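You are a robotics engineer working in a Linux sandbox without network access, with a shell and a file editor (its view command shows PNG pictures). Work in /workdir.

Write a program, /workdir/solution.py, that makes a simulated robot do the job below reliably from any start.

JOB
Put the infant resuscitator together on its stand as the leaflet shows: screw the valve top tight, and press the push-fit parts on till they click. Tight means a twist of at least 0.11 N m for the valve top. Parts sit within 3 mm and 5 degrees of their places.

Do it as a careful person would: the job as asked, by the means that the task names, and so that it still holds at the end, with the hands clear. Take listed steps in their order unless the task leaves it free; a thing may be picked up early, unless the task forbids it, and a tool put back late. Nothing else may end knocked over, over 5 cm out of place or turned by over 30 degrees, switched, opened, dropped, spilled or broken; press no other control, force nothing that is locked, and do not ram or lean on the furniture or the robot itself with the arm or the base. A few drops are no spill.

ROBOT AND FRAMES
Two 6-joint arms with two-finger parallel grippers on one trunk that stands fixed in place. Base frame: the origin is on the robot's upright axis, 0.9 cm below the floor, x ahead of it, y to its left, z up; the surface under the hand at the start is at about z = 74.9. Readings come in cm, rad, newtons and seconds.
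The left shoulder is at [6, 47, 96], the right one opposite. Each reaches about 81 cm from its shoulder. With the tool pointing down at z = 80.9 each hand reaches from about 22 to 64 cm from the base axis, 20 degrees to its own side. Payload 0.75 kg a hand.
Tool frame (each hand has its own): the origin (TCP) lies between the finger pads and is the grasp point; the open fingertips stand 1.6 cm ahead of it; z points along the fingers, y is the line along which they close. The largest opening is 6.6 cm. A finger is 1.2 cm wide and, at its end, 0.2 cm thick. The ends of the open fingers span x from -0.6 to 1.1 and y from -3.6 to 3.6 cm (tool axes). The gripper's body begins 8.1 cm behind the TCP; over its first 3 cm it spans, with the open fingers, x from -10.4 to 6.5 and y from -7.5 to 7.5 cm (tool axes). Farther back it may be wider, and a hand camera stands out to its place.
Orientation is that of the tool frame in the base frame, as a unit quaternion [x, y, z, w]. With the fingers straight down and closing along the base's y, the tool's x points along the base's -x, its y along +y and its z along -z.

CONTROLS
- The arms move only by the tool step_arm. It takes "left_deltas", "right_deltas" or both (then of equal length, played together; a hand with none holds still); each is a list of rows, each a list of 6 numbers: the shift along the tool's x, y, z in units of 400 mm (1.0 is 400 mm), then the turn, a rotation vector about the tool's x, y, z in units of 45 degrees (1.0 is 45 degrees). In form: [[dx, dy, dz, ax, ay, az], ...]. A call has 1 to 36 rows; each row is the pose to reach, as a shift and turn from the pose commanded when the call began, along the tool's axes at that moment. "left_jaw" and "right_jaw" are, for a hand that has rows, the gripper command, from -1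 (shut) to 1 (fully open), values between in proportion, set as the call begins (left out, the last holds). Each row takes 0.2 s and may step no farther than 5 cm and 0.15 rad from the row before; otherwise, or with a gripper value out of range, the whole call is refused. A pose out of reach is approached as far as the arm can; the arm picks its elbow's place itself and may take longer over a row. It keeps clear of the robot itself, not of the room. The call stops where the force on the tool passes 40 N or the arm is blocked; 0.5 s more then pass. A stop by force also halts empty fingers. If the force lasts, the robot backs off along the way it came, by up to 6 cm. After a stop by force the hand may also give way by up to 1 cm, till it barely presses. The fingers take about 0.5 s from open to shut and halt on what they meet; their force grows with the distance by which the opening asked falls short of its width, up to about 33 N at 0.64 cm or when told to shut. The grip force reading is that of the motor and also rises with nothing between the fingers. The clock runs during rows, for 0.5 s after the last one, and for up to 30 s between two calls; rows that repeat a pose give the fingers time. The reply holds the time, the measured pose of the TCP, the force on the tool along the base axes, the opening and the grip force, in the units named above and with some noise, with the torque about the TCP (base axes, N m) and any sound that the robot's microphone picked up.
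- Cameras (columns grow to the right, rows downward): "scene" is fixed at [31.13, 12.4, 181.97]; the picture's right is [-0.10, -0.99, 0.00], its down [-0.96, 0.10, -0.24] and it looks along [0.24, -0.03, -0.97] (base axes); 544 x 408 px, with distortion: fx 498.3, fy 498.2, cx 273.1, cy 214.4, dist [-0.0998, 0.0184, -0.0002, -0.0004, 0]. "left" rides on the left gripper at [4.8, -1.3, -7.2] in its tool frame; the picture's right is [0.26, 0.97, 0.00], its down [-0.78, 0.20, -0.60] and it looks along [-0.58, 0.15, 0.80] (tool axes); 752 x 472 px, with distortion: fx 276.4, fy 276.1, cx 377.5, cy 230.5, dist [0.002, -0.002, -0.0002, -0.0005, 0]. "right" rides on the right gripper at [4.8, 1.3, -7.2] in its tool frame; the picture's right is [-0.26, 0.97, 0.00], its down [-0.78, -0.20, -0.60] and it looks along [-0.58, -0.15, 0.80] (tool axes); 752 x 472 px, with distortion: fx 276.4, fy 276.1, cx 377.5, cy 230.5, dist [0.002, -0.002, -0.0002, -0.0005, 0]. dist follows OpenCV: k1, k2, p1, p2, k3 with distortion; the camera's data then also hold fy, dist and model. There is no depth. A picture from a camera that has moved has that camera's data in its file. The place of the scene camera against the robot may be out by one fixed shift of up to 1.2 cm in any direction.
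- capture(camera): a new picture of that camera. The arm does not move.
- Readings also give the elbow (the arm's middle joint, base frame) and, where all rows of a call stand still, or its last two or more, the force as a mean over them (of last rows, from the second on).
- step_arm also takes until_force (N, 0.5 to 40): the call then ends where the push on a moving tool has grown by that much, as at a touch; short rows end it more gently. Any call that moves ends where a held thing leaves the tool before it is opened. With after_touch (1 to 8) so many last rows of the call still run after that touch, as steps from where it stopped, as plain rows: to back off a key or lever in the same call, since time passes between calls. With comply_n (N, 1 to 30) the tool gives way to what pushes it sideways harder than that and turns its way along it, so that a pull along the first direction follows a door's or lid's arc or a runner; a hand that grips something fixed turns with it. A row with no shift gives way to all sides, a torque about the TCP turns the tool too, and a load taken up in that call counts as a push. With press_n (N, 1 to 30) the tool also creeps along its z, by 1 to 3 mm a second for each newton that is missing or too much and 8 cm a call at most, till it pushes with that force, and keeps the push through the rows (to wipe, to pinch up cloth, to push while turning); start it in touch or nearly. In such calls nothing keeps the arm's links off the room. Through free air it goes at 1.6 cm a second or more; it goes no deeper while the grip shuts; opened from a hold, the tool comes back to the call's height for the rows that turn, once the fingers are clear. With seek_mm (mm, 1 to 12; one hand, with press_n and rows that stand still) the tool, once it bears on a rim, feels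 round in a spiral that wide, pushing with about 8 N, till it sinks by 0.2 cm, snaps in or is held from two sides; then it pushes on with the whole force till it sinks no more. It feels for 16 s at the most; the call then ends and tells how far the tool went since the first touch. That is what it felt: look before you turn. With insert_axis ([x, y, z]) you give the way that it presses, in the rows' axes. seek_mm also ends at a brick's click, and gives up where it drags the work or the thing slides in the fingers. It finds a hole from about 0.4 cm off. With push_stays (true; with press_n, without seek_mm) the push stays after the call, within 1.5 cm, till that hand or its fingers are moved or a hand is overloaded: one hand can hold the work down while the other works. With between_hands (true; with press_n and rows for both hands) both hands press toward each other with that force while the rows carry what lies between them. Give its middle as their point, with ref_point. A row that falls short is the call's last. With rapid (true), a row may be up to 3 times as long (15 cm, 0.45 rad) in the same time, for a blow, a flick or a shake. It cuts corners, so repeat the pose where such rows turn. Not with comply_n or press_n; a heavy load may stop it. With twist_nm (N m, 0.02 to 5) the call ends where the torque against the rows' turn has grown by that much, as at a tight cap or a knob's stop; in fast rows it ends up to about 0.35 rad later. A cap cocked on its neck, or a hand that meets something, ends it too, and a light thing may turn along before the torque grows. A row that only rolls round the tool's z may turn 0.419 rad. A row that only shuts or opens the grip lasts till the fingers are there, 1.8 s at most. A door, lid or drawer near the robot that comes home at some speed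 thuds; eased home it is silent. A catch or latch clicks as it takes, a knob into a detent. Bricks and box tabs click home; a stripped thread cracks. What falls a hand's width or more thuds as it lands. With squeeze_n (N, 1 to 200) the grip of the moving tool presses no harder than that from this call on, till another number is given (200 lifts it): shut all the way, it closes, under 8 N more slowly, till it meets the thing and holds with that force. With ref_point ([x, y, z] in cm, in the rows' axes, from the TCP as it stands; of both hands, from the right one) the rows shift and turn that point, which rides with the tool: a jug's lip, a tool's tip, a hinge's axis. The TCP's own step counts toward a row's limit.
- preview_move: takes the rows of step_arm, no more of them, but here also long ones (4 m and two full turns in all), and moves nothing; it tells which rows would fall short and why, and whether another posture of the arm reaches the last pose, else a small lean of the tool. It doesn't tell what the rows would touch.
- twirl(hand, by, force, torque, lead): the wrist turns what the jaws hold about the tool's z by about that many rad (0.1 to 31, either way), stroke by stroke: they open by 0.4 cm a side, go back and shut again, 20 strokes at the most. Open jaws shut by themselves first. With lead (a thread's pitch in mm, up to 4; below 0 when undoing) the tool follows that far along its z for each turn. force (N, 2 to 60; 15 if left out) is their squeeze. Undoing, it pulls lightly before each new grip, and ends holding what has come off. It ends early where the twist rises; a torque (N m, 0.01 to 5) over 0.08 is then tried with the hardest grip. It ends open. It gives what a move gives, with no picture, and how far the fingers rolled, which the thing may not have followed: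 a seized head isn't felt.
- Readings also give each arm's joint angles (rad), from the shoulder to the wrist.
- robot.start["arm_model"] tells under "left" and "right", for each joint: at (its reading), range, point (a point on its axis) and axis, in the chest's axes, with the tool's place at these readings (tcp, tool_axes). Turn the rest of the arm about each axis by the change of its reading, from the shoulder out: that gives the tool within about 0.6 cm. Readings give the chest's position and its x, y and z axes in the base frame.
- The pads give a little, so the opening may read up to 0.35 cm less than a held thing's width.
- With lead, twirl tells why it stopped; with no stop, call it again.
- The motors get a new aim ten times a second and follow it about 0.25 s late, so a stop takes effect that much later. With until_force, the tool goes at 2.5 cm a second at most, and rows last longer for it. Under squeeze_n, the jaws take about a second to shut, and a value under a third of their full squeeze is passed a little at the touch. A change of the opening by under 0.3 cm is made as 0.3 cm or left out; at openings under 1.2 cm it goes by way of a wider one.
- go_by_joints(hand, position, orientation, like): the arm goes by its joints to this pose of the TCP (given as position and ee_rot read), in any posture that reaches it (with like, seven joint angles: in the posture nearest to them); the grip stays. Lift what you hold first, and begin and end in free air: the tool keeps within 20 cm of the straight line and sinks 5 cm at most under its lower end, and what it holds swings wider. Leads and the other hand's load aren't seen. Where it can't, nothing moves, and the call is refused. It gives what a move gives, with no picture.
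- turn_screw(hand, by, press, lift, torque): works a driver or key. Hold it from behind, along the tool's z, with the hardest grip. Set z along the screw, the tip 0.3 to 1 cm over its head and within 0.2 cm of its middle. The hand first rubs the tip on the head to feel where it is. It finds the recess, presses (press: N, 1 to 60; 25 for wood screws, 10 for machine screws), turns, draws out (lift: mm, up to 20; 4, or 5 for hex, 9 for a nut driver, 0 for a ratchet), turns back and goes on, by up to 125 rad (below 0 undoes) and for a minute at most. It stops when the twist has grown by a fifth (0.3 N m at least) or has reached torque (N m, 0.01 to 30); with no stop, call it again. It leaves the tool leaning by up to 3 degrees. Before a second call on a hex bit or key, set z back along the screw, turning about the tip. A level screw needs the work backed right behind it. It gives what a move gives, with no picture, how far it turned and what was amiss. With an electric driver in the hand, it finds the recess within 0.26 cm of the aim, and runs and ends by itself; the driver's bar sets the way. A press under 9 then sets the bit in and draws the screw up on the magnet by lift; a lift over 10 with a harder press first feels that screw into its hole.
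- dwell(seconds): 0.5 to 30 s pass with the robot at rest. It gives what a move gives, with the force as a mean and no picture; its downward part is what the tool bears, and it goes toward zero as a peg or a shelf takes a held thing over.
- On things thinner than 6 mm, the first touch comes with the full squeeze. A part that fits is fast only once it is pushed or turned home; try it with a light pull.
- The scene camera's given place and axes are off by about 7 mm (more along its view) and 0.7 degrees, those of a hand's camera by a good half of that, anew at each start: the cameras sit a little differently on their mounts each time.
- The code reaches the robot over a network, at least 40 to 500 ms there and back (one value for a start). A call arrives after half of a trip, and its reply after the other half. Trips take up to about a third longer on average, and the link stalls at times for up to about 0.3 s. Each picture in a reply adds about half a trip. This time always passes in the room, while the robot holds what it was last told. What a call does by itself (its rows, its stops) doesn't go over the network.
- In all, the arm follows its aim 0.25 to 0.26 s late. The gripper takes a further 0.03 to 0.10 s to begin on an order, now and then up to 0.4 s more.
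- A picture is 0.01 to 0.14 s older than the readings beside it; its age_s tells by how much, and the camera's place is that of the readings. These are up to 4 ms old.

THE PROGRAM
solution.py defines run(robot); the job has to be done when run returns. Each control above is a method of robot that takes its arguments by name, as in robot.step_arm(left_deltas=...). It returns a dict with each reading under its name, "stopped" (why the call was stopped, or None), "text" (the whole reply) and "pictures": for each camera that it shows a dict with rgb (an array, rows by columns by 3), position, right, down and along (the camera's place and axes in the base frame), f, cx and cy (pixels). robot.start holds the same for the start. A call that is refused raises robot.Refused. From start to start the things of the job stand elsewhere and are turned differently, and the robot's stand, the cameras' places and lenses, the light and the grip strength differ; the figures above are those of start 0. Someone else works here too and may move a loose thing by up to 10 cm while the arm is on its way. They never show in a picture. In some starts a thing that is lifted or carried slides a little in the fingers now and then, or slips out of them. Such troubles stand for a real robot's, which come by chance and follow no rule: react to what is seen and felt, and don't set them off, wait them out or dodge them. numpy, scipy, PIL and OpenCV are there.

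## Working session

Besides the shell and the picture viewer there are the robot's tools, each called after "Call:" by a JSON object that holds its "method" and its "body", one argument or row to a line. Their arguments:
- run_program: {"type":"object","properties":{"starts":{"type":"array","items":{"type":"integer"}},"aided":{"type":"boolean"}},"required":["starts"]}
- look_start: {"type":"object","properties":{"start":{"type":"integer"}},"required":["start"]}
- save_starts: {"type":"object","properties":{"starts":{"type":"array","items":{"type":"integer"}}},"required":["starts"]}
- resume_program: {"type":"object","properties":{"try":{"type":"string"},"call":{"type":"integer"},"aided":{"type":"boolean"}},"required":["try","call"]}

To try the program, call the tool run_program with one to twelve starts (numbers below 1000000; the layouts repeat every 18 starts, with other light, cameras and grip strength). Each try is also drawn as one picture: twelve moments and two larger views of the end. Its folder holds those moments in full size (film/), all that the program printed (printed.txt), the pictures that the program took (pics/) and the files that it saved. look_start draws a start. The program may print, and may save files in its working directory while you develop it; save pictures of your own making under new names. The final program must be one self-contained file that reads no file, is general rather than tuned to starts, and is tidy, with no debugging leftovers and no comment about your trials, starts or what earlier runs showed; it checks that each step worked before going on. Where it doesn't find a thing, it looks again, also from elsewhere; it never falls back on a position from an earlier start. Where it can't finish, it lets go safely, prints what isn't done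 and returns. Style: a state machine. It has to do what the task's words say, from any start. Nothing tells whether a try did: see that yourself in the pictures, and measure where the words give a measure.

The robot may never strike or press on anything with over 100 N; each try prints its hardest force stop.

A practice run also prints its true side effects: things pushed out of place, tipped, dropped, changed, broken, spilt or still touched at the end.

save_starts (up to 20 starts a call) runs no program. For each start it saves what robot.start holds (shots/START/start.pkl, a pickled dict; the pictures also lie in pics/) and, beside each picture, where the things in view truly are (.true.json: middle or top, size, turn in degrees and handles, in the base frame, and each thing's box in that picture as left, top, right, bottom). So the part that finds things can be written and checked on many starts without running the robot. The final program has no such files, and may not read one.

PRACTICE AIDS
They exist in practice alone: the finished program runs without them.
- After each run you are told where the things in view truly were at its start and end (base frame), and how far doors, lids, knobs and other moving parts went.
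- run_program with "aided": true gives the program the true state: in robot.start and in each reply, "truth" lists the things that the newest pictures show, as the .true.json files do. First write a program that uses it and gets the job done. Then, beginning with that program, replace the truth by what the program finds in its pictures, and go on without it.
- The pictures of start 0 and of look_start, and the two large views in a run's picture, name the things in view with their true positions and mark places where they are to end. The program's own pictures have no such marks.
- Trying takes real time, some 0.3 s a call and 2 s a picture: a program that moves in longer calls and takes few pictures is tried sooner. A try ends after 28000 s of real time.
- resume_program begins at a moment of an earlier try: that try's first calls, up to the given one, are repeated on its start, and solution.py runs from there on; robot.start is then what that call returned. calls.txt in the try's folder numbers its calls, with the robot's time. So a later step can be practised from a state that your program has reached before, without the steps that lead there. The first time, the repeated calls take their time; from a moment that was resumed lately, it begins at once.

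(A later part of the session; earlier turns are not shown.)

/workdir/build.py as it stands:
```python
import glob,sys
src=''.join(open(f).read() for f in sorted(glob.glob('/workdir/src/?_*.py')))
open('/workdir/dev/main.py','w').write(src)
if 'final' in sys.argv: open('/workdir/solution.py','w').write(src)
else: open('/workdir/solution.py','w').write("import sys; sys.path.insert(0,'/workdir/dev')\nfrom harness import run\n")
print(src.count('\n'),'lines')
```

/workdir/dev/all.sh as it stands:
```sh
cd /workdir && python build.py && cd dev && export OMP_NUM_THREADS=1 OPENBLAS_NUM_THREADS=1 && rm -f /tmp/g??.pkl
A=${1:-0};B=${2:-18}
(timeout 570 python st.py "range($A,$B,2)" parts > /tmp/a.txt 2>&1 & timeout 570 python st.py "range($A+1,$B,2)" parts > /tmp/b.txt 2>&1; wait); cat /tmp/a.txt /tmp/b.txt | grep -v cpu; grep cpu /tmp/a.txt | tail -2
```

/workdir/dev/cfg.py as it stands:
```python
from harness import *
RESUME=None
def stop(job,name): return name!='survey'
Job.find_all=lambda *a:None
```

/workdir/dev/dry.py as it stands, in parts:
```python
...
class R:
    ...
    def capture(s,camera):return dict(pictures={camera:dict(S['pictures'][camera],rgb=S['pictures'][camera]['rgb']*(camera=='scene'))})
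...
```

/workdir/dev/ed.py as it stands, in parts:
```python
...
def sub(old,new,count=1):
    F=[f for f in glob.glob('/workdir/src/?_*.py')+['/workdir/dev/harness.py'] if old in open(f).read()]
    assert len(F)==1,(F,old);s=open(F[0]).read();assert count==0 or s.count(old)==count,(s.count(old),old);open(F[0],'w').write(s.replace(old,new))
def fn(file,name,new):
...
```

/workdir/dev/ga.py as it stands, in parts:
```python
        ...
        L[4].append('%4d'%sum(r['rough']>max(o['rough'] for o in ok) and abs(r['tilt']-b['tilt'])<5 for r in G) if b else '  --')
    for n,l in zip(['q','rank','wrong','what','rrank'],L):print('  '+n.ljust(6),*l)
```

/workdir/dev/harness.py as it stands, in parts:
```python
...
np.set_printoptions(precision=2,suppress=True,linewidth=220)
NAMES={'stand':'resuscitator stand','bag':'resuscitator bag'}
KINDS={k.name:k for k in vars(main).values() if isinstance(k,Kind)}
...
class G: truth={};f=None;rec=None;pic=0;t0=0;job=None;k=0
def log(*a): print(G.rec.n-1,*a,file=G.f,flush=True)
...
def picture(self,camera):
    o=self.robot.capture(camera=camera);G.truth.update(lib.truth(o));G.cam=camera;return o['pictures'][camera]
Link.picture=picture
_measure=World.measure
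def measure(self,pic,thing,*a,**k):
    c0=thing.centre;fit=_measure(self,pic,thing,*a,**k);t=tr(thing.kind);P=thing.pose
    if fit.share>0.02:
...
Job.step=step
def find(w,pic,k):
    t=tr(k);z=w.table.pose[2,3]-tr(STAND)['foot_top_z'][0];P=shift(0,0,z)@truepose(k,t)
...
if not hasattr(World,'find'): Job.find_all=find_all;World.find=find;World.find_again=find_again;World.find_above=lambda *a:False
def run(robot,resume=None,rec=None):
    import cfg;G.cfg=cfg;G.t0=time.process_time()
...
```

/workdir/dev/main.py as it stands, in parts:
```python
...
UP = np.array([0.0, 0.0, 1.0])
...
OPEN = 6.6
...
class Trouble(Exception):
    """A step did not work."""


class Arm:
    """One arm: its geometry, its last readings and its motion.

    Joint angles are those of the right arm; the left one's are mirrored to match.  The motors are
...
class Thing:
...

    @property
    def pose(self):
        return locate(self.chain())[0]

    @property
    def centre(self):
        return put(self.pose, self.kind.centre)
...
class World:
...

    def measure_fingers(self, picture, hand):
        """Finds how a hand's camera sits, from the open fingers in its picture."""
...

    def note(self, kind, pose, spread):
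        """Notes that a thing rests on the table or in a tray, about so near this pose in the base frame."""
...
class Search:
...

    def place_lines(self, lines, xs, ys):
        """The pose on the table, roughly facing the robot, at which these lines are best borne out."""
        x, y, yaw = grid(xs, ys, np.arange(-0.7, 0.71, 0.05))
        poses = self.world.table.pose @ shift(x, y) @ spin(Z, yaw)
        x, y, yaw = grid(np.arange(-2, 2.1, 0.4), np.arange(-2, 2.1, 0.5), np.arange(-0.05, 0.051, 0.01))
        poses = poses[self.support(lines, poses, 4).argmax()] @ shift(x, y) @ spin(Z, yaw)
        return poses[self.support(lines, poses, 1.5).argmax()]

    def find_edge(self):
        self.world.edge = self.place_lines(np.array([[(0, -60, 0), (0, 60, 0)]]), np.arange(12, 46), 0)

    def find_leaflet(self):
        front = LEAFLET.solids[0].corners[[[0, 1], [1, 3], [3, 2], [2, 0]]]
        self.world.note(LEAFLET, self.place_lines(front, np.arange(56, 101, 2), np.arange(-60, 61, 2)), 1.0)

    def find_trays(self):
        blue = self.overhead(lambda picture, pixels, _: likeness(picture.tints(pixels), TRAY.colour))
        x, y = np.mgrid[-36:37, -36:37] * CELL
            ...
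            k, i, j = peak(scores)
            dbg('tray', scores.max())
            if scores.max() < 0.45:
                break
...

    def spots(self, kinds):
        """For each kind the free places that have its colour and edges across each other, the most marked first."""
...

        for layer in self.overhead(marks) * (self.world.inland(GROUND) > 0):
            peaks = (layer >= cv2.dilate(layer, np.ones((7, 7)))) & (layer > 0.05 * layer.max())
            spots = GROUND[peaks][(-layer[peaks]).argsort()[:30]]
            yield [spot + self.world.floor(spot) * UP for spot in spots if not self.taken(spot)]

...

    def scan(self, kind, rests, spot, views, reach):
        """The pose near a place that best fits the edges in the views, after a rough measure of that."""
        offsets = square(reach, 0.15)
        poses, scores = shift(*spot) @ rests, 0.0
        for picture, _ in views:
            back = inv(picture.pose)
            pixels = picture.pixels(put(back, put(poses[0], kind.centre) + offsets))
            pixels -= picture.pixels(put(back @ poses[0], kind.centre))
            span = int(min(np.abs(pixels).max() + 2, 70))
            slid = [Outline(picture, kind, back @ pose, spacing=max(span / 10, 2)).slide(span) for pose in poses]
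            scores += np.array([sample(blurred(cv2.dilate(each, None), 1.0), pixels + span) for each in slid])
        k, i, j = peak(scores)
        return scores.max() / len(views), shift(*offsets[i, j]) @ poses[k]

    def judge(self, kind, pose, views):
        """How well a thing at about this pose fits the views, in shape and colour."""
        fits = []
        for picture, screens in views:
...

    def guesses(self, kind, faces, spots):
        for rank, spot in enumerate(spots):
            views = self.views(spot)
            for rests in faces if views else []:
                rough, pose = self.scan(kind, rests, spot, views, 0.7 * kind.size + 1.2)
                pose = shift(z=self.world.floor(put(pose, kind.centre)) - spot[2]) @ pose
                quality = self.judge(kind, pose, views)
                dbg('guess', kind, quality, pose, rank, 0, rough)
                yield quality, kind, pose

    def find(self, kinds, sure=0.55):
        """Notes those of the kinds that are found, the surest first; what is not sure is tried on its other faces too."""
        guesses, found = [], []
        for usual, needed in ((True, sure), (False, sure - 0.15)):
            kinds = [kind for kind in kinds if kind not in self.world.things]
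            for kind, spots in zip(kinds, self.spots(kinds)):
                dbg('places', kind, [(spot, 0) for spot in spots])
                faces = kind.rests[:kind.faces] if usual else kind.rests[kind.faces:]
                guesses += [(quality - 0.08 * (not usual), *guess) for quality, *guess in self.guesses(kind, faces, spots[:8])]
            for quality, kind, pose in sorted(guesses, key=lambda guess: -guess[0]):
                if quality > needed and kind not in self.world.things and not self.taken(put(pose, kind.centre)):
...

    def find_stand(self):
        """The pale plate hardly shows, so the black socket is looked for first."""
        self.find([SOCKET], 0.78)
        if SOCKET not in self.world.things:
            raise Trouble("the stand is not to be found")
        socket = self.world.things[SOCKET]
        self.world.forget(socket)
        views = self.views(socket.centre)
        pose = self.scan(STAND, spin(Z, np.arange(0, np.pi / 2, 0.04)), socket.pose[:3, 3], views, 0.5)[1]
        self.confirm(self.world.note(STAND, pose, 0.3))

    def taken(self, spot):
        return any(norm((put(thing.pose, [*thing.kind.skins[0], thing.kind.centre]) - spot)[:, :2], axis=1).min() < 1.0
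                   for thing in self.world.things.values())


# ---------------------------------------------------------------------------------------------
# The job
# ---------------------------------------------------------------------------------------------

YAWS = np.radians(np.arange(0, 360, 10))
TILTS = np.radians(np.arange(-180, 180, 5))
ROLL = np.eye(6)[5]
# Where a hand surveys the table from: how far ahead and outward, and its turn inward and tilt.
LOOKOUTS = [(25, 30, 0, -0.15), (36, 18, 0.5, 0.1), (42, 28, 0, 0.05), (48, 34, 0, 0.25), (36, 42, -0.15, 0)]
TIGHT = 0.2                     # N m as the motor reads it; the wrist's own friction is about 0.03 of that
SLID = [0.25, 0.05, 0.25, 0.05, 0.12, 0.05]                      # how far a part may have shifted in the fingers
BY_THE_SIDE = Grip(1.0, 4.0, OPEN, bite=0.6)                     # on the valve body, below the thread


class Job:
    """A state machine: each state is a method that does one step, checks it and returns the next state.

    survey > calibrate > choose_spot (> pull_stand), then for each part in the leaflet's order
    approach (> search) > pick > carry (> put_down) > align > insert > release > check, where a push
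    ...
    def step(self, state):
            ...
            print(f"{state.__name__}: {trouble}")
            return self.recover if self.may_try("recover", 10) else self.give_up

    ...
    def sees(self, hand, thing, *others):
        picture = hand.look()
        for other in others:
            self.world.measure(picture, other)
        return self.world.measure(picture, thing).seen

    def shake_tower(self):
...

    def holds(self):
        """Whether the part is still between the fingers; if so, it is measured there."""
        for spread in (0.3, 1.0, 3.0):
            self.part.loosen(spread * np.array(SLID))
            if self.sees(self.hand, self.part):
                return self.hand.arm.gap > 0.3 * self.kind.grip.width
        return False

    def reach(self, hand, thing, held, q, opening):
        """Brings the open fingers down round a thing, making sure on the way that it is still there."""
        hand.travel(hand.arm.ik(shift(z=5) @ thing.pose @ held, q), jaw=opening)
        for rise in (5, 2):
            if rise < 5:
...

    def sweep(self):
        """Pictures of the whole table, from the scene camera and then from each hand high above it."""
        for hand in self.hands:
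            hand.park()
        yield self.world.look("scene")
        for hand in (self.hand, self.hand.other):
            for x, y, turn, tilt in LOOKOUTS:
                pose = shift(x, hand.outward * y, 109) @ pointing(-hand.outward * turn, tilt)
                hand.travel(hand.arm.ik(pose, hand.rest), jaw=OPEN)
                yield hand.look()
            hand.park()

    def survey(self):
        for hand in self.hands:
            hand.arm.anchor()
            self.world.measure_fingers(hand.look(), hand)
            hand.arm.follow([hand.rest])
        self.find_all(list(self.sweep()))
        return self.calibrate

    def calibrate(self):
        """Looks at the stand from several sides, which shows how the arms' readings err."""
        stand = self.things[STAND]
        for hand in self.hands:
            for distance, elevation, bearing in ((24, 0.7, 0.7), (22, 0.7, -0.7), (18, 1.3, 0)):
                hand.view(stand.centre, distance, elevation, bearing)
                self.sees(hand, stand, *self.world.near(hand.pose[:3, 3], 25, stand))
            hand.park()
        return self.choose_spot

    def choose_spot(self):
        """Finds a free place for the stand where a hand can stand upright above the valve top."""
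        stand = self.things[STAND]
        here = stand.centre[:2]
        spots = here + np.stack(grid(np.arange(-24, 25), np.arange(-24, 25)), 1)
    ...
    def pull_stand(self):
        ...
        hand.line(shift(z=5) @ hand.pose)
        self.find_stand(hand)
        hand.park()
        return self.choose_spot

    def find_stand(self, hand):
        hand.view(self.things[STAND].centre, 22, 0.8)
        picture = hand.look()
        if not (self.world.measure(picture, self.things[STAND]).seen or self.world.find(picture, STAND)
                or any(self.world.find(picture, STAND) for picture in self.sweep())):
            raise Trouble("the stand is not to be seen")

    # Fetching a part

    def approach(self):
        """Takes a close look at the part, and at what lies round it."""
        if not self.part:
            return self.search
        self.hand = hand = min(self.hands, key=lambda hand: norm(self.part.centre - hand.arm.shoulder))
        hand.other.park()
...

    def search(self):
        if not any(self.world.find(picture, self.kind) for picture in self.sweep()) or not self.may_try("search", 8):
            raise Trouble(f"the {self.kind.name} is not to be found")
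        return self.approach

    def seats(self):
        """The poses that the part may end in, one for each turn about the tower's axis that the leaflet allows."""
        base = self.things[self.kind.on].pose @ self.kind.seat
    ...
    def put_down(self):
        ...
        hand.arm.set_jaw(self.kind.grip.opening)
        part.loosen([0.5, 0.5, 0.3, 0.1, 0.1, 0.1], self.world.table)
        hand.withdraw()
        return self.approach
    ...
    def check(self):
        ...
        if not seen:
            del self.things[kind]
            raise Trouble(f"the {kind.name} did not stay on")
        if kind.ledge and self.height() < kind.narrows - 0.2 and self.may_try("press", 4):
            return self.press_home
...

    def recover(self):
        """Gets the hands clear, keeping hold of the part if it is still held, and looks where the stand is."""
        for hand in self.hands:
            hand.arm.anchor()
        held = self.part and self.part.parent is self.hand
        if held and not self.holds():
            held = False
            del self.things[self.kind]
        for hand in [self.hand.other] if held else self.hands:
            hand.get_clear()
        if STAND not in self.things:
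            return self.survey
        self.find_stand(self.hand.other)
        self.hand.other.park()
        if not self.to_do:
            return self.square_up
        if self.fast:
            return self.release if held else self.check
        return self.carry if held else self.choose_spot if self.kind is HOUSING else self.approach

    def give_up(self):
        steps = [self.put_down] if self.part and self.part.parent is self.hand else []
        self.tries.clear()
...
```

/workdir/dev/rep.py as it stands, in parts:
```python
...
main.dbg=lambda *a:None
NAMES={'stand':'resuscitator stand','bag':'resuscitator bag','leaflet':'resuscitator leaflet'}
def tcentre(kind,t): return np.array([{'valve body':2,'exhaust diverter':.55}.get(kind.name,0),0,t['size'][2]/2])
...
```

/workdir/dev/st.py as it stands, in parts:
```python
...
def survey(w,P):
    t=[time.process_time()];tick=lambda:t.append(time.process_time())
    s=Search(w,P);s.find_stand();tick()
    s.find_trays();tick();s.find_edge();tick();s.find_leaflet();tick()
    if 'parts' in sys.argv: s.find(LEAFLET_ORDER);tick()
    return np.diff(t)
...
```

```bash
cd /workdir/dev && cat > t1.py <<'E'
from st import *
for i in range(0,18):
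    job,P,T=load(RUNS[i]);w=job.world;s=Search(w,P);s.find_trays();s.find_edge();s.find_leaflet()
    sp=np.array(list(s.spots([SOCKET]))[0]);d=norm((sp-T[NAMES['stand']]['centre'])[:,:2],axis=1);print(i,len(sp),np.where(d<3)[0],d.min().round(1),sp[:3,:2].ravel(),'table %.2f'%(w.table.pose[2,3]-T[NAMES['stand']]['foot_top_z'][0]),len(w.estimate.sightings),'edge %.0f %.0f'%(w.edge[0,3],np.degrees(heading(w.edge))),w.furniture[-1].centre-T.get(NAMES['leaflet'],{'centre':0})['centre'])
E
python t1.py
```

```text
0 30 [0] 0.6 [57.  13.  38.5 35.  76.5 11. ] table -0.58 8 edge 30 3 [85.6  -8.5  83.15]
1 30 [2] 2.8 [ 60.5  74.5  56.5  29.5  42.  -11. ] table -0.79 7 edge 26 -6 [ 0.4   0.7  -5.15]
2 30 [0] 0.9 [ 54.  -10.5  45.   15.5  22.5 -18.5] table -0.81 7 edge 27 -14 [-0.08 -1.01 -5.18]
3 30 [0] 1.4 [ 53.5   0.5  57.  -73.   44.   36. ] table -0.26 9 edge 27 -10 [-0.07  0.57 -4.72]
4 30 [0] 0.9 [53.   1.5 53.5 19.  16.  68. ] table -0.44 12 edge 28 10 [ 83.58 -14.48  81.99]
5 30 [0] 1.5 [ 51.  -11.5  60.5  23.   37.5 -25.5] table -0.47 6 edge 25 -9 [-0.8   0.   -4.93]
6 30 [0] 1.2 [ 59.  -13.   54.   22.5  56.5 -57. ] table -0.66 7 edge 33 -15 [ 0.95 -0.73 -5.03]
7 30 [0] 0.7 [51.5  3.5 15.  68.  15.  58.5] table -0.65 10 edge 27 14 [77.02 -7.18 81.38]
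8 30 [0] 1.1 [ 51.5   1.5  38.   42.   62.5 -55.5] table -0.94 9 edge 29 -2 [ 0.67 -0.12 -5.4 ]
9 30 [0] 1.3 [48.  -3.  20.5 27.  32.  31.5] table -0.31 5 edge 18 -1 [ 0.5  -0.04 -4.77]
10 30 [0] 0.6 [ 43.5   2.   62.5 -31.   54.  -55.5] table -1.24 9 edge 25 -5 [ 0.12 -1.12 -5.71]
11 30 [0] 1.6 [ 50.    4.   56.   21.5  57.  -60.5] table -0.53 10 edge 31 -3 [ 84.76 -18.38  82.61]
12 30 [1] 1.6 [53.  27.  42.5 13.  55.  37. ] table -0.30 8 edge 29 13 [84.   -4.5  81.63]
13 30 [0] 1.9 [58.  -4.  48.  28.  59.5 72. ] table 0.34 9 edge 33 -5 [ 2.17 -1.22 -4.13]
14 30 [1] 2.1 [39.5 33.5 53.   9.5 44.5 50.5] table -0.82 7 edge 26 -1 [ 1.6  -0.19 -5.28]
15 30 [0] 0.2 [ 42.   -2.5  64.   22.   25.5 -44.5] table -0.85 9 edge 29 -4 [ 1.3  -1.   -5.32]
16 30 [2 3] 1.0 [ 62.5  27.   45.  -35.5  51.5  -6. ] table -0.22 9 edge 29 -2 [ 0.34 -1.03 -4.69]
17 30 [0] 0.7 [ 58.  -12.   46.   20.   59.5 -49. ] table -0.72 9 edge 30 -15 [-1.47  0.4  -5.19]
```

```bash
cd /workdir/dev && python - <<'E'
s=open('st.py').read()
s=s.replace("""    s=Search(w,P);s.find_stand();tick()
    s.find_trays();tick();s.find_edge();tick();s.find_leaflet();tick()""","""    s=Search(w,P)
    s.find_trays();tick();s.find_edge();tick();s.find_leaflet();tick();s.find_stand();tick()""")
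open('st.py','w').write(s)
E
bash all.sh; python ga.py
```

```text
2100 lines
start18/ edge 30 3/0
start20/ edge 27 -14/-12 MISSING exhaust diverter
start22/ edge 28 10/0
start24/ edge 33 -15/-23
start26/ edge 29 -2/-1
start28/ erter [  2.7 -12.7   1.1] 22 TILT90 edge 25 -5/-13 MISSING valve body
start30/  mask [-0.7 -0.5  0. ] 0  edge 29 13/0
start32/ miter [0.  0.  0.2] 0 TILT56 aflet [ 1.6 -0.5 -0. ] -2  edge 26 -1/-6
start34/  ring [ 14.9 -15.7   0.2] 0 TILT116 edge 29 -2/9 MISSING exhaust diverter
start19/ edge 26 -6/-1
start21/ erter [ 43.4 -17.5   1.1] 158 TILT90  ring [ 11.3 -26.8   0.1] 0 TILT116 edge 27 -10/-10
start23/ erter [ 0.3 -0.3 -0.2] -173 TILT180  ring [ 24.  -39.9   0.9] 0 TILT116 edge 25 -9/-3
start25/ erter [-14.6  59.7   1.2] -138 TILT90 edge 27 14/0
start27/ erter [ 0.8  1.3 -0.1] 170 TILT180  ring [  9.9 -31.1   0.2] 0 TILT116 tray [-0.3  0.8 -0. ] -0  edge 18 -1/-6 MISSING pressure limiter
start29/ erter [-6.9 19.3  1.2] -134 TILT90 edge 31 -3/0
start31/ aflet [ 2.3 -1.  -0. ] 4  edge 33 -5/-11
start33/ aflet [ 1.4 -0.9 -0. ] -1  edge 29 -4/-17
start35/ aflet [-1.7  0.3 -0. ] 1  edge 30 -15/-19
    cpu [ 2.9   0.7   2.53  1.9  24.09]
    cpu [ 2.93  0.71  2.62  2.15 35.24]
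socket
  q      0.86 0.89 0.86 0.84 0.79 0.87 0.85 0.85 0.85 0.85 0.88 0.78 0.86 0.76 0.87 0.85 0.86 0.86
  rank      0    2    0    0    0    0    0    0    0    0    0    0    1    0    1    0    2    0
  wrong  0.38 0.46 0.47 0.40 0.52 0.48 0.49 0.32 0.36 0.45 0.35 0.44 0.53 0.54 0.49 0.48 0.53 0.36
  what   towe hous mask hous hous mask hous  bag hous hous  top mask hous hous hous hous hous hous
  rrank     0    0    0    0    0    0    0    0    0    0    1    0    0    0    0    0    0    1
intake housing
  q      0.71 0.79 0.74 0.66 0.71 0.69 0.75 0.69 0.73 0.69 0.70 0.62 0.75 0.74 0.71 0.73 0.77 0.74
  rank      0    0    0    0    0    0    0    1    0    0    0    0    0    0    0    0    0    0
  wrong  0.41 0.51 0.50 0.56 0.40 0.50 0.32 0.49 0.43 0.47 0.33 0.49 0.47 0.42 0.46 0.51 0.54 0.54
  what    top  top mask mask dive mask limi  top dive mask towe mask  top mask leaf leaf  top  top
  rrank     0    0    0    2    0    0    0    0    0    1    0    1    0    0    0    0    0    0
intake disc
  q      0.73 0.80 0.75 0.73 0.73 0.73 0.73 0.72 0.71 0.59 0.82 0.71 0.75 0.68 0.70 0.74 0.79 0.75
  rank      0    0    0    0    0    0    0    0    0    0    0    0    0    0    0    0    0    0
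  wrong    -- 0.08 0.17 0.21   -- 0.22 0.10   -- 0.18 0.03 0.00   --   -- 0.12   -- 0.22   -- 0.16
  what     -- hous  bag  bag   -- hous  bag   -- valv valv  top   --   --  bag   -- valv   -- valv
  rrank     0    0    0    0    0    0    0    0    1    2    0    0    0    2    0    1    0    0
bag
  q      0.80 0.77 0.63 0.76 0.71 0.70 0.76 0.82 0.80   -- 0.79 0.69 0.54 0.66 0.69 0.73 0.70 0.63
  rank      0    0    0    0    0    0    1    0    0   --    0    0    0    0    0    1    0    0
  wrong  0.33 0.29 0.40 0.47 0.39 0.42 0.31 0.34 0.71 0.58 0.36 0.69 0.27 0.32 0.39 0.35 0.28 0.41
  what   T  0 mask T  0 leaf dive T 90 mask disc T 90 T 90 T  0 T 90 stan hous mask mask mask leaf
  rrank     0    0    0    0    0    0    0    0    0   --    0    0    0    0    0    0    0    0
valve body
  q      0.68 0.66 0.71 0.70 0.64 0.64 0.67 0.68 0.67 0.54   -- 0.62 0.73 0.70 0.64 0.66 0.64 0.67
  rank      1    0    0    0    0    0    0    0    0    0   --    0    0    0    0    0    0    0
  wrong  0.19 0.36 0.25 0.29 0.30 0.30 0.27 0.20 0.26 0.44 0.48 0.28 0.33 0.27 0.25 0.27 0.21 0.21
  what   mask ring disc disc disc  bag  bag  bag dive T173 T173 mask mask limi valv disc valv mask
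  rrank     0    0    0    0    0    1    0    0    0    1   --    0    0    0    0    1    0    0
lip valve
  q      0.75 0.78 0.82 0.88 0.83 0.78 0.79 0.74 0.81 0.85 0.83 0.82 0.45 0.74 0.83 0.76 0.85 0.80
  rank      0    0    0    0    0    0    0    0    0    0    0    0    0    0    0    0    0    0
  wrong  0.11 0.45 0.37 0.43 0.37 0.49 0.10 0.19 0.16 0.45 0.33 0.00 0.31 0.09 0.47   -- 0.45 0.23
  what   disc disc disc limi limi limi disc disc disc limi limi limi disc  bag limi   -- disc disc
  rrank     0    0    1    0    0    0    1    0    0    0    1    0    1    0    0    0    0    0
valve top
  q      0.50 0.63 0.72 0.63 0.67 0.64 0.65 0.67 0.60 0.73 0.64 0.65 0.63 0.61 0.59 0.59 0.71 0.68
  rank      0    3    0    0    0    0    0    0    0    1    0    0    0    0    0    0    0    0
  wrong  0.53 0.57 0.36 0.45 0.49 0.47 0.35 0.30 0.61 0.45 0.52 0.29 0.55 0.54 0.52 0.17 0.34 0.34
  what   T180 hous stan leaf hous hous limi  bag dive stan leaf body hous leaf leaf towe hous towe
  rrank     0    0    0    0    0    0    0    0    0    0    0    0    2    0    0    0    0    0
membrane ring
  q      0.69 0.61 0.71   -- 0.75   -- 0.80 0.72 0.78   -- 0.77 0.77 0.65 0.74 0.66 0.65   -- 0.78
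  rank      6    4    4   --    3   --    4    7    2   --    7    5    3    5    4    6   --    5
  wrong  0.45 0.44 0.44 0.59 0.48 0.54 0.45 0.47 0.64 0.58 0.45 0.50 0.48 0.56 0.55 0.42 0.61 0.44
  what   towe mask towe towe dive towe towe limi mask towe towe towe mask mask mask towe towe towe
  rrank     0    0    0   --    0   --    0    0    0   --    0    0    0    0    0    0   --    0
exhaust diverter
  q      0.73 0.83   --   -- 0.78   -- 0.83   -- 0.83   --   --   -- 0.69 0.80 0.75 0.73   -- 0.82
  rank      4    2   --   --    4   --    0   --    6   --   --   --    5    4    2    5   --    5
  wrong  0.47 0.55 0.57 0.70 0.58 0.59 0.65 0.72 0.56 0.60 0.66 0.59 0.49 0.50 0.80 0.54 0.58 0.54
  what    top hous  top leaf hous T180  top  bag hous T180 mask  top  top  top T  0 hous mask  top
  rrank     0    0   --   --    0   --    0   --    0   --   --   --    3    0    0    0   --    0
face mask
  q      0.59 0.62 0.75 0.78 0.74 0.66 0.74 0.69 0.66 0.78 0.66 0.66 0.61 0.68 0.75 0.66 0.75 0.77
  rank      0    0    0    0    0    0    0    0    0    0    0    0    0    0    0    0    0    0
  wrong  0.30 0.32 0.32 0.39 0.35 0.32 0.36 0.32 0.33 0.39 0.30 0.35 0.34 0.38 0.31 0.45 0.34 0.32
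  what   dive  top hous body valv dive hous dive ring dive ring dive disc dive body hous  top hous
  rrank     0    0    0    0    0    0    0    0    0    0    0    0    0    0    0    0    0    0
pressure limiter
  q      0.74 0.82 0.84 0.78 0.65 0.83 0.86 0.75 0.77 0.36 0.59 0.74 0.72 0.67 0.51 0.73 0.77 0.81
  rank      0    0    0    0    0    0    0    0    0    1    0    0    0    0    0    0    0    0
  wrong  0.56 0.49 0.55 0.48 0.46 0.54 0.62 0.42 0.45 0.45 0.16 0.53 0.52 0.45 0.67 0.48 0.50 0.56
  what   T  0 T  0 T  0 T  0 T  0 T  0 T  0 T  0 T  0 T146  top T  0 T  0 T  0 T146 T  0 T  0 T  0
  rrank     0    0    0    0    0    0    0    2    0    0    0    0    0    0    0    0    0    0
```

```bash
cd /workdir/dev && python - <<'E'
from ed import *
fn('g','scan','''
    def scan(self, kind, rests, spot, views, reach):
        """The poses near a place that best fit the edges in the views: one for each of a few turns, the best first."""
        places = spot + square(reach, 0.15)
        places[..., 2] = self.world.floor(places)
        scores = 0.0
        for picture, _ in views:
            back = inv(picture.pose) @ shift(*spot)
            centre = put(rests[0], kind.centre)
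            pixels = picture.pixels(put(back, centre + places - spot)) - picture.pixels(put(back, centre))
            span = int(min(np.abs(pixels).max() + 2, 70))
            slid = [Outline(picture, kind, back @ pose, spacing=max(span / 10, 2)).slide(span) for pose in rests]
            scores += np.array([sample(blurred(cv2.dilate(each, None), 1.0), pixels + span) for each in slid])
        best = scores.max((1, 2))
        turns = [k for k in (-best).argsort() if best[k] >= max(np.roll(best, 2 - k)[:5].max(), 0.85 * best.max())]
        return [shift(*places[peak(scores[k])]) @ rests[k] for k in turns[:3]]
''')
fn('g','guesses','''
    def guesses(self, kind, faces, spots):
        """Poses of a thing with their quality, place by place until one is plainly right."""
        found = []
        for rank, spot in enumerate(spots):
            views = self.views(spot)
            for rests in faces if views else []:
                for pose in self.scan(kind, rests, spot, views, 0.7 * kind.size + 1.2):
                    found.append((self.judge(kind, pose, views), pose))
                    dbg('guess', kind, found[-1][0], pose, rank, 0, 0)
                    if found[-1][0] < 0.3:
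                        break
            if any(quality > 0.72 for quality, _ in found):
                break
        return found
''')
sub('''                faces = kind.rests[:kind.faces] if usual else kind.rests[kind.faces:]
                guesses += [(quality - 0.08 * (not usual), *guess) for quality, *guess in self.guesses(kind, faces, spots[:8])]
''','''                tried = (kind.rests[:kind.faces], spots) if usual else (kind.rests[kind.faces:], spots[:6])
                guesses += [(quality - 0.08 * (not usual), kind, pose) for quality, pose in self.guesses(kind, *tried)]
''')
sub("socket.pose[:3, 3], views, 0.5)[1]","socket.pose[:3, 3], views, 0.5)[0]")
E
sed -i "s/\['q','rank','wrong','what','rrank'\]/['q','rank','wrong','what']/" ga.py; bash all.sh; python ga.py | grep -A4 -E "^(bag|valve body|membr|exhau|press)"
```

```text
2107 lines
start18/ edge 30 3/0
start20/ edge 27 -14/-12
start22/ edge 28 10/0
start24/ edge 33 -15/-23
start26/ edge 29 -2/-1
start28/ edge 25 -5/-13
start30/  mask [-0.7 -0.6  0. ] 0  edge 29 13/0
start32/ aflet [ 1.6 -0.4 -0. ] -2  edge 26 -1/-6
start34/ edge 29 -2/9
start19/ edge 26 -6/-1
start21/ edge 27 -10/-10
start23/ edge 25 -9/-3
start25/ edge 27 14/0
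start27/ edge 18 -1/-6 MISSING pressure limiter
start29/ edge 31 -3/0
start31/ aflet [ 2.3 -1.  -0. ] 4  edge 33 -5/-11
start33/ aflet [ 1.4 -0.9 -0. ] -1  edge 29 -4/-17
start35/ aflet [-1.7  0.3 -0. ] 1  edge 30 -15/-19
    cpu [ 3.08  0.73  2.59  1.33 46.35]
    cpu [ 3.09  0.74  2.61  1.51 45.78]
bag
  q      0.78 0.77 0.63 0.74 0.71 0.70 0.76 0.82 0.80 0.45 0.79 0.69 0.65 0.81 0.69 0.73 0.70 0.76
  rank      0    0    0    0    0    0    1    0    0    0    0    0    0    0    0    1    0    0
  wrong  0.32 0.21 0.40 0.34 0.40 0.42 0.31 0.30 0.30 0.58 0.35 0.68 0.37 0.22 0.39 0.25 0.55 0.37
  what   T  0 hous T  0 hous dive T 90 mask T  0 T  0 T 90 T  0 T 90 mask T  0 mask T  0 mask T  0
valve body
  q      0.69 0.66 0.70 0.70 0.64 0.64 0.67 0.68 0.67 0.54 0.74 0.63 0.73 0.70 0.65 0.66 0.64 0.68
  rank      1    0    0    0    0    0    0    0    0    0    8    0    0    0    0    0    0    0
  wrong  0.46 0.36 0.28 0.29 0.30 0.49 0.28 0.20 0.26 0.44 0.30 0.25   -- 0.27 0.49 0.27 0.20 0.24
  what   T  0 ring disc disc disc T  0  bag  bag dive T173  bag mask   -- limi T  0 disc valv dive
--
membrane ring
  q      0.70 0.61 0.71 0.75 0.75 0.75 0.80 0.72 0.78 0.71 0.77 0.77 0.65 0.73 0.66 0.66 0.78 0.77
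  rank      6    4    4    9    3   10    4    7    2    8    7    5    3    5    4    6    8    5
  wrong  0.44 0.45 0.44 0.43 0.50 0.45 0.44 0.46 0.45 0.52 0.45 0.51 0.49 0.47 0.55 0.42 0.50 0.44
  what   towe mask towe towe dive towe towe limi towe mask towe towe mask mask mask towe towe towe
exhaust diverter
  q      0.73 0.83 0.80 0.82 0.78 0.85 0.83 0.79 0.83 0.76 0.83 0.85 0.69 0.80 0.80 0.73 0.82 0.83
  rank      4    2   14    9    4   10    0   12    6    9   11   14    5    4    2    5   15    5
  wrong  0.46 0.55 0.57 0.53 0.76 0.74   -- 0.68 0.56 0.60 0.75 0.77 0.49 0.47 0.74 0.63 0.75 0.54
  what    top hous  top leaf T  0 T  0   -- T  0 hous  top T  0 T  0  top leaf T  0 T  0 T  0  top
--
pressure limiter
  q      0.74 0.82 0.84 0.78 0.76 0.83 0.85 0.75 0.78 0.39 0.59 0.78 0.74 0.78 0.56 0.73 0.77 0.81
  rank      0    0    0    0    0    0    0    0    0    1    0    0    0    0    0    0    0    0
  wrong  0.57 0.48 0.56 0.49 0.46 0.53 0.62 0.43 0.47 0.45 0.16 0.00 0.52 0.47 0.41 0.48 0.50 0.56
  what   T  0 T  0 T  0 T  0 T  0 T  0 T  0 T  0 T  0 T146  top T  0 T  0 T  0 T  0 T  0 T  0 T  0
```

```bash
cd /workdir/dev && python - <<'E'
from ed import *
fn('g','guesses','''
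    def guesses(self, kind, spots, thorough):
        """Poses of a thing with their quality, place by place until one is plainly right."""
        found = []
        for rank, spot in enumerate(spots):
            views = self.views(spot)
            for face, rests in enumerate(kind.rests):
                usual = face < kind.faces
                if views and (usual or thorough and rank < 6):
                    for pose in self.scan(kind, rests, spot, views, 0.7 * kind.size + 1.2):
                        found.append((self.judge(kind, pose, views) - 0.08 * (not usual), kind, pose))
                        dbg('guess', kind, found[-1][0], pose, rank, 0, 0)
                        if found[-1][0] < 0.3:
                            break
            if any(guess[0] > 0.72 for guess in found):
                break
        return found
''')
fn('g','find','''
    def find(self, kinds, needed, thorough=False):
        """Notes those of the kinds that are found, the surest first; thorough means on whatever face they lie."""
        kinds = [kind for kind in kinds if kind not in self.world.things]
        guesses, found = [], []
        for kind, spots in zip(kinds, self.spots(kinds)):
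            guesses += self.guesses(kind, spots, thorough)
        for quality, kind, pose in sorted(guesses, key=lambda guess: -guess[0]):
            if quality > needed and kind not in self.world.things and not self.taken(put(pose, kind.centre)):
                found.append(self.world.note(kind, pose, 3.0 if kind is SOCKET else 0.4))
        for thing in found:
            self.confirm(thing)
''')
sub("self.find([SOCKET], 0.78)","self.find([SOCKET], 0.63)")
s=open('st.py').read()
s=s.replace("s.find_leaflet();tick();s.find_stand();tick()","s.find_stand();tick();s.find_leaflet();tick()").replace("s.find(LEAFLET_ORDER);tick()","s.find(LEAFLET_ORDER,.58);tick();s.find(LEAFLET_ORDER,.42,True);tick()")
open('st.py','w').write(s)
E
bash all.sh; OMP_NUM_THREADS=1 python -m cProfile -s cumtime st.py '[2]' parts | head -40 | cut -c1-130
```

```text
2106 lines
start18/ edge 30 3/0
start20/ aflet [-0.2 -1.6  0.1] 1  edge 27 -14/-12
start22/ edge 28 10/0
start24/ edge 33 -15/-23
start26/ edge 29 -2/-1
start28/ edge 25 -5/-13
start30/  mask [-0.7 -0.6  0. ] 0  edge 29 13/0
start32/ aflet [ 0.7 -0.7 -0. ] -3  edge 26 -1/-6
start34/ edge 29 -2/9
start19/ edge 26 -6/-1
start21/ edge 27 -10/-10
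start23/ aflet [ 0.2  0.6 -0.1] 2  edge 25 -9/-3
start25/ edge 27 14/0
start27/ miter [ 0.1 -0.1  0.4] 0 TILT56 edge 18 -1/-6
start29/ edge 31 -3/0
start31/ edge 33 -5/-11
start33/ edge 29 -4/-17
start35/ aflet [ 4.1 -1.5 -0. ] -1  edge 30 -15/-19
    cpu [ 3.09  0.72  1.28  2.59 43.51  1.29]
    cpu [ 2.93  0.71  1.67  2.43 42.46  0.  ]
start20/ aflet [-0.2 -1.6  0.1] 1  edge 27 -14/-12
    cpu [ 3.46  0.75  1.42  2.61 58.09  0.  ]
         38870184 function calls (38834072 primitive calls) in 67.333 seconds

   Ordered by: cumulative time

   ncalls  tottime  percall  cumtime  percall filename:lineno(function)
    386/1    0.005    0.000   67.408   67.408 {built-in method builtins.exec}
        1    0.003    0.003   67.408   67.408 st.py:1(<module>)
        1    0.000    0.000   66.205   66.205 st.py:4(survey)
        3    0.000    0.000   58.800   19.600 main.py:1514(find)
       11    0.005    0.000   54.432    4.948 main.py:1497(guesses)
    17085    2.183    0.000   39.237    0.002 main.py:889(__init__)
      504    0.071    0.000   38.850    0.077 main.py:976(track)
      122    0.010    0.000   34.256    0.281 main.py:1484(judge)
     1556    1.393    0.001   30.263    0.019 main.py:951(snap)
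    24171    7.603    0.000   20.442    0.001 main.py:120(edges)
      110    0.154    0.001   19.380    0.176 main.py:1468(scan)
    97571    2.429    0.000    9.818    0.000 main.py:218(visible)
       14    0.001    0.000    6.719    0.480 main.py:1493(confirm)
      154    0.002    0.000    6.660    0.043 main.py:1114(measure)
53182/46147    0.033    0.000    6.612    0.000 {built-in method builtins.max}
     2478    0.014    0.000    6.579    0.003 main.py:986(<lambda>)
    19264    0.400    0.000    6.239    0.000 main.py:833(shows)
     9757    3.758    0.000    5.492    0.001 main.py:913(slide)
  1237186    4.775    0.000    4.775    0.000 {method 'reduce' of 'numpy.ufunc' objects}
     7181    0.974    0.000    4.513    0.001 main.py:855(edges_across)
   153098    1.123    0.000    4.191    0.000 main.py:103(strew)
   714734    1.992    0.000    3.960    0.000 _linalg.py:2623(norm)
    26302    2.424    0.000    3.840    0.000 main.py:146(hides)
   101764    2.746    0.000    3.792    0.000 main.py:820(pixels)
   399416    1.231    0.000    3.640    0.000 main.py:26(unit)
        1    0.010    0.010    3.466    3.466 main.py:1427(find_trays)
        2    0.004    0.002    3.063    1.531 main.py:1412(place_lines)
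        4    0.482    0.120    3.055    0.764 main.py:1395(support)
   432603    0.450    0.000    2.974    0.000 fromnumeric.py:2241(clip)
     5801    0.339    0.000    2.748    0.000 main.py:189(edges)
    15236    0.031    0.000    2.707    0.000 main.py:570(locate)
   454405    0.358    0.000    2.582    0.000 fromnumeric.py:51(_wrapfunc)
     7602    0.255    0.000    2.579    0.000 main.py:908(rates)
```

```bash
cd /workdir && grep -E "STATE pick|jaw" runs/022*/log.txt | awk '/STATE pick/{print;c=2;next} c>0{print;c--}' | cut -c1-90; grep -h "heard" runs/022*/log.txt | cut -c1-160 | head -20
```

```text
74 STATE pick intake housing t 198 cpu 9
81    jaw left (0.0, 6) gap 4.35 force 4.4
82    jaw left (0.0,) gap 4.23 force 31.7
128 STATE pick intake disc t 289 cpu 15
138    jaw left (0.9, 6) gap 0.92 force 0.7
139    jaw left (0.9,) gap 0.92 force 1.2
193 STATE pick bag t 396 cpu 23
200    jaw left (5.6, 6) gap 5.89 force 4.5
201    jaw left (5.6,) gap 5.73 force 8.1
254 STATE pick valve body t 512 cpu 30
266    jaw left (0.0, 6) gap 3.84 force 7.2
267    jaw left (0.0,) gap 3.77 force 30.1
339 STATE pick lip valve t 669 cpu 39
351    jaw right (1.15, 6) gap 1.33 force 5.7
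352    jaw right (1.15,) gap 1.29 force 8.7
381 STATE pick valve top t 747 cpu 46
388    jaw right (0.0, 6) gap 4.37 force 5.9
389    jaw right (0.0,) gap 4.3 force 31.7
556 STATE pick membrane ring t 1102 cpu 61
568    jaw right (0.0, 6) gap 0.35 force 7.8
569    jaw right (0.0,) gap 0.3 force 32.8
602 STATE pick exhaust diverter t 1184 cpu 67
608    jaw right (0.0, 6) gap 4.46 force 6.9
609    jaw right (0.0,) gap 4.42 force 31.2
678 STATE pick face mask t 1312 cpu 76
685    jaw right (5.1, 6) gap 5.11 force 1.1
686    jaw right (5.1,) gap 5.08 force 0.5
737 STATE pick pressure limiter t 1418 cpu 85
745    jaw right (0.0, 6) gap 2.05 force 4.3
746    jaw right (0.0,) gap 1.98 force 31.3
245   !! ['heard: snap']
331   !! ['heard: snap']
672   !! ['heard: snap']
729   !! ['heard: snap']
781   !! ['heard: snap']
```

```bash
cd /workdir/dev && python - <<'E'
from ed import *
fn('g','place_lines','''
    def place_lines(self, lines, xs, ys):
        """The pose on the table, roughly facing the robot, at which these lines are best borne out."""
        x, y, yaw = grid(xs, ys, np.arange(-0.7, 0.71, 0.05))
        poses = self.world.table.pose @ shift(x, y) @ spin(Z, yaw)
        x, y, yaw = grid(*[np.linspace(-1, 1, 5)] * 3)
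        poses = np.concatenate(poses[self.support(lines, poses, 4).argsort()[-50:], None] @ shift(x, y) @ spin(Z, yaw / 40))
        return poses[self.support(lines, poses, 1.5).argmax()]
''')
fn('g','find_leaflet','''
    def find_leaflet(self):
        self.world.forget(LEAFLET)
        front = LEAFLET.solids[0].corners[[[0, 1], [1, 3], [3, 2], [2, 0]]]
        self.world.note(LEAFLET, self.place_lines(front, np.arange(56, 101, 2), np.arange(-60, 61, 2)), 1.0)
''')
sub('''        places[..., 2] = self.world.floor(places)
''','''        places[..., 2] = self.world.floor(places) if kind.fit else self.world.table.pose[2, 3]
''')
sub("yield [spot + self.world.floor(spot) * UP for spot in spots if not self.taken(spot)]","yield [spot + self.world.floor(spot) * UP for spot in spots if self.free(kind, spot)]")
sub("for layer in self.overhead(marks) * (self.world.inland(GROUND) > 0):","for kind, layer in zip(kinds, self.overhead(marks) * (self.world.inland(GROUND) > 0)):")
sub("and not self.taken(put(pose, kind.centre)):","and self.free(kind, put(pose, kind.centre)):")
fn('g','taken','')
sub('''    def spots(self, kinds):''','''    def free(self, kind, spot):
        """Whether a part could lie there, with nothing known in its way."""
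        return not kind.fit or all(
            norm((put(thing.pose, np.vstack([thing.kind.skins[0], thing.kind.centre])) - spot)[:, :2], axis=1).min() > 1
            for thing in self.world.things.values())

    def spots(self, kinds):''')
fn('g','find_stand','''
    def find_stand(self):
        """The pale plate hardly shows, so the black socket is looked for first."""
        things = self.world.things
        self.find([SOCKET], 0.63)
        if SOCKET not in things:
            raise Trouble("the stand is not to be found")
        spot = things[SOCKET].pose[:3, 3]
        self.world.forget(SOCKET)
        turns = (heading(things[STAND].pose) if STAND in things else 0) + np.linspace(-np.pi / 4, np.pi / 4, 40)
        self.confirm(self.world.note(STAND, self.scan(STAND, spin(Z, turns), spot, self.views(spot), 0.5)[0], 0.3))

    def find_all(self, parts):
        """Finds these parts afresh, and whatever else stands on the table."""
        self.world.forget(TRAY, LEAFLET, *parts)
        self.find_trays()
        self.find_edge()
        if STAND not in self.world.things:
            self.find_stand()
        self.find_leaflet()
        self.find(parts, 0.58)
        self.find(parts, 0.42, thorough=True)
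        self.find_leaflet()

    def find_again(self, parts):
        """Measures parts in a single close picture; those that are not plainly where they were are sought in it."""
        lost = []
        for part in parts:
            fit = self.world.measure(self.pictures[0], self.world.note(part.kind, part.pose, 0.4), strict=True)
            if fit.quality < 0.62 and fit.share > 0.8:
                lost.append(part.kind)
        self.world.forget(*lost)
        self.find(lost, 0.48, thorough=True)
''')
fn('f','forget','''
    def forget(self, *kinds):
        for thing in self.everything:
            if thing.kind in kinds:
                del self.estimate.current[thing]
                self.things.pop(thing.kind, None)
        self.furniture = [thing for thing in self.furniture if thing.kind not in kinds]
''')
sub('''    def measure_fingers(self''','''    def measure_above(self, picture, part):
        """Looks for a part that may have stuck on the way down to its seat; tells if it is there."""
        pose, doubt = self.expect(picture, part)
        screens = self.screens(picture, part)
        quality, rise = max((track(picture, part.kind, pose @ shift(z=rise), doubt, screens).quality, rise)
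                            for rise in np.arange(0.5, part.kind.entry + 0.7, 0.5))
        if quality > 0.55:
            part.settle(part.parent, part.pose_on(part.parent) @ shift(z=rise), [0.2, 0.2, 0.3, 0.1, 0.1, 0.1])
        return quality > 0.55 and self.measure(picture, part).seen

    def measure_fingers(self''')
sub('''    def note(self, kind, pose, spread):''','''    def let_fall(self, part):
        """Notes that a part which was let go just above the ground now rests on it."""
        rests, spot = np.concatenate(part.kind.rests), part.centre
        axes = slice(2 if part.kind.round else 0, 3)
        nearest = rests[(rests * part.pose)[:, :3, axes].sum((1, 2)).argmax()]
        self.note(part.kind, shift(*spot[:2], self.floor(spot)) @ nearest, 0.5)

    def note(self, kind, pose, spread):''')
sub("        part.loosen([0.5, 0.5, 0.3, 0.1, 0.1, 0.1], self.world.table)\n","        self.world.let_fall(part)\n")
fn('h','holds','''
    def holds(self):
        """Whether the part is still felt or seen between the fingers; if it is seen, it is measured there."""
        grip, gap = self.kind.grip, self.hand.arm.gap
        if gap < min(0.3 * grip.width, 0.5):
            return False
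        for spread in (0.3, 1.0, 3.0):
            self.part.loosen(spread * np.array(SLID))
            if self.sees(self.hand, self.part):
                return True
        return gap > grip.shut_to + 0.18
''')
fn('h','sweep','''
    def sweep(self):
        """A search in new pictures: from the scene camera and from each free hand, a little elsewhere every time."""
        if not self.may_try("search", 7):
            raise Hopeless("there is nowhere else to look")
        count = self.tries["search", len(self.to_do)] - 1
        aside = shift(*(count > 0) * spin(Z, 2.4 * count)[:2, 0] * [3, 7])
        for hand in self.hands:
            hand.park()
        pictures = [self.world.look("scene")]
        for hand in [self.hand.other] if self.held else self.hands:
            for x, y, turn, tilt in LOOKOUTS:
                q = hand.arm.ik(aside @ shift(x, hand.outward * y, 109) @ pointing(-hand.outward * turn, tilt), hand.rest)
                if Space(hand).clearance(q, OPEN) > 2:
                    hand.travel(q.clip(hand.arm.low, hand.arm.high), jaw=OPEN)
                    pictures.append(hand.look())
            hand.park()
        return Search(self.world, pictures)
''')
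sub('''        self.find_all(list(self.sweep()))
        return self.calibrate
''','''        return self.search
''')
fn('h','search','')
sub('''    def calibrate(self):''','''    def search(self):
        self.sweep().find_all(self.to_do)
        if not self.part:
            return self.search
        return self.calibrate if self.kind is HOUSING else self.approach

    def calibrate(self):''')
fn('h','calibrate','''
    def calibrate(self):
        """Looks at the stand from several sides, which shows how the arms' readings err."""
        stand = self.things[STAND]
        for hand in self.hands:
            seen = 0
            for distance, elevation, bearing in ((24, 0.7, 0.7), (22, 0.7, -0.7), (18, 1.3, 0)):
                hand.view(stand.centre, distance, elevation, bearing)
                seen += self.sees(hand, stand, *self.world.near(hand.pose[:3, 3], 25, stand))
            hand.park()
            if seen < 2:
                raise Trouble("the stand is no longer where it was")
        return self.choose_spot
''')
fn('h','find_stand','''
    def find_stand(self, hand):
        stand = self.things[STAND]
        hand.view(stand.centre, 22, 0.8)
        picture = hand.look()
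        if not (self.world.measure(picture, stand).seen
                or self.world.measure(picture, self.world.note(STAND, stand.pose, 2.0)).seen):
            self.sweep().find_stand()
        hand.park()
''')
sub('''        self.find_stand(hand)
        hand.park()
''','''        self.find_stand(hand)
''')
sub('''        picture = hand.look()
        for thing in self.world.near(self.part.centre, 18, *self.tower):
            if thing.parent is self.world.table:
                self.world.find_again(picture, thing)
''','''        around = self.world.near(self.part.centre, 18, *self.tower)
        Search(self.world, [hand.look()]).find_again([thing for thing in around if thing.parent is self.world.table])
''')
sub('''    @property
    def tower(self):''','''    @property
    def held(self):
        return self.part and self.part.parent is self.hand

    @property
    def tower(self):''')
sub('''            del self.things[kind]
            raise Trouble(f"the {kind.name} did not stay on")
''','''            self.world.forget(kind)
            raise Trouble(f"the {kind.name} did not stay on")
        if kind.fit == "screw" and self.height() < kind.narrows - 0.2:
            return self.hold_body
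''')
fn('h','recover','''
    def recover(self):
        """Gets the hands clear, keeping hold of the part if it is still held, and looks where the stand is."""
        for hand in self.hands:
            hand.arm.anchor()
        if self.held and self.fast:
            return self.release
        if self.held and not self.holds():
            self.world.forget(self.kind)
        for hand in [self.hand.other] if self.held else self.hands:
            hand.get_clear()
        if STAND not in self.things:
            return self.search
        self.find_stand(self.hand.other)
        if not self.to_do:
            return self.square_up
        if self.part and self.part.parent in self.tower:
            return self.check
        return self.carry if self.held else self.calibrate if self.kind is HOUSING else self.approach
''')
sub("steps = [self.put_down] if self.part and self.part.parent is self.hand else []","steps = [self.put_down] if self.held else []")
sub('''            return self.recover if self.may_try("recover", 10) else self.give_up''','''            return self.recover if self.may_try("recover", 10) and not isinstance(trouble, Hopeless) else self.give_up''')
sub('''    """A step did not work."""
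''','''    """A step did not work."""


class Hopeless(Trouble):
    """Trying again would not help."""
''')
s=open('harness.py').read()
a=s.index('def find(w,pic,k):');b=s.index('def run(robot')
s=s[:a]+'''_note=World.note
def note(self,kind,pose,spread):
    new=kind not in self.things;T=_note(self,kind,pose,spread);t=tr(kind)
    if new: log('   found',kind.name,T.centre,'tilt %.0f'%np.degrees(lean(pose)),*(('true',t['centre'],t['tilt']) if t else ()))
    return T
World.note=note
'''+s[b:]
s=s.replace("G.cam=camera;return o['pictures'][camera]","o['pictures'][camera]['cam']=camera;return o['pictures'][camera]").replace("G.cam","pic.data['cam']")
s=s.replace("        pickle.dump((G.rec.n-1,pic.data['cam'],thing.kind.name,fit.pose,fit.quality,fit.share,self.screens(pic,thing)),G.seen);G.seen.flush()\n","")
s=s.replace("NAMES={'stand':'resuscitator stand','bag':'resuscitator bag'}","NAMES={'stand':'resuscitator stand','bag':'resuscitator bag','leaflet':'resuscitator leaflet'}")
s=s.replace("o=self.robot.capture(camera=camera);G.truth.update(lib.truth(o));","""o=self.robot.capture(camera=camera)
    for n,t in lib.truth(o).items():
        old=G.truth.get(n);j=G.job;k=KINDS.get({v:k for k,v in NAMES.items()}.get(n,n));T=j and j.things.get(k)
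        if old and norm(np.subtract(t['centre'],old['centre']))>1 and not (T and k is j.kind and T.parent is not j.world.table): log('  !! MOVED',n,old['centre'],t['centre'],t.get('tilt'))
    G.truth.update(lib.truth(o));""")
open('harness.py','w').write(s)
sub("                        dbg('guess', kind, found[-1][0], pose, rank, 0, 0)\n","")
sub("            dbg('tray', scores.max())\n","")
sub('''        for quality, kind, pose in sorted(guesses, key=lambda guess: -guess[0]):
''','''        for quality, kind, pose in sorted(guesses, key=lambda guess: -guess[0]):
            if quality > 0.35 and kind not in self.world.things: dbg('guess', kind.name, quality, put(pose, kind.centre), np.degrees(lean(pose)))
''')
open('cfg.py','w').write('''from harness import *
RESUME=None
def stop(job,name): return name=='recover' and job.tries['recover',len(job.to_do)]>3
''')
E
cd .. && python build.py && grep -n "def picture" -A8 dev/harness.py && cat dev/dry.py
```

```text
2169 lines
27:def picture(self,camera):
28-    o=self.robot.capture(camera=camera)
29-    for n,t in lib.truth(o).items():
30-        old=G.truth.get(n);j=G.job;k=KINDS.get({v:k for k,v in NAMES.items()}.get(n,n));T=j and j.things.get(k)
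31-        if old and norm(np.subtract(t['centre'],old['centre']))>1 and not (T and k is j.kind and T.parent is not j.world.table): log('  !! MOVED',n,old['centre'],t['centre'],t.get('tilt'))
32-    G.truth.update(lib.truth(o));o['pictures'][camera]['cam']=camera;return o['pictures'][camera]
33-Link.picture=picture
34-_measure=World.measure
35-def measure(self,pic,thing,*a,**k):
import sys,os;sys.path.insert(0,'/workdir/dev');os.makedirs('/tmp/dry',exist_ok=True);os.chdir('/tmp/dry')
from harness import *
L=lib.load('005');S=L[0][3]
for p in S['pictures'].values():p['rgb']=lib.rgb(p)
class R:
    start=S;Refused=KeyError
    def __init__(s):s.k=Link(s);s.o=dict(S,pictures={})
    def capture(s,camera):return dict(pictures={camera:dict(S['pictures'][camera],rgb=S['pictures'][camera]['rgb']*(camera=='scene'))})
    def go_by_joints(s,**kw):return dict(s.o)
    def step_arm(s,**kw):
        for a in s.k.arms:
            T=a.fk(a.aim);last=T
            for r in kw.get(a.side+'_deltas',[]):
                P=T@change(np.array(r)*np.repeat([40,np.pi/4],3));d=between(last,P);last=P;assert norm(d[:3])<5 and norm(d[3:])<.15,d
                a.aim=a.ik(P,a.aim);a.q=np.clip(a.q,a.aim-a.sag(a.aim)-FRICTION,a.aim-a.sag(a.aim)+FRICTION)
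            s.o[a.side+'_joint angles']=np.insert(a.q*a.mirror,2,0);s.o[a.side+'_position']=a.fk(a.q)[:3,3]
        return dict(s.o)
run(R())
```

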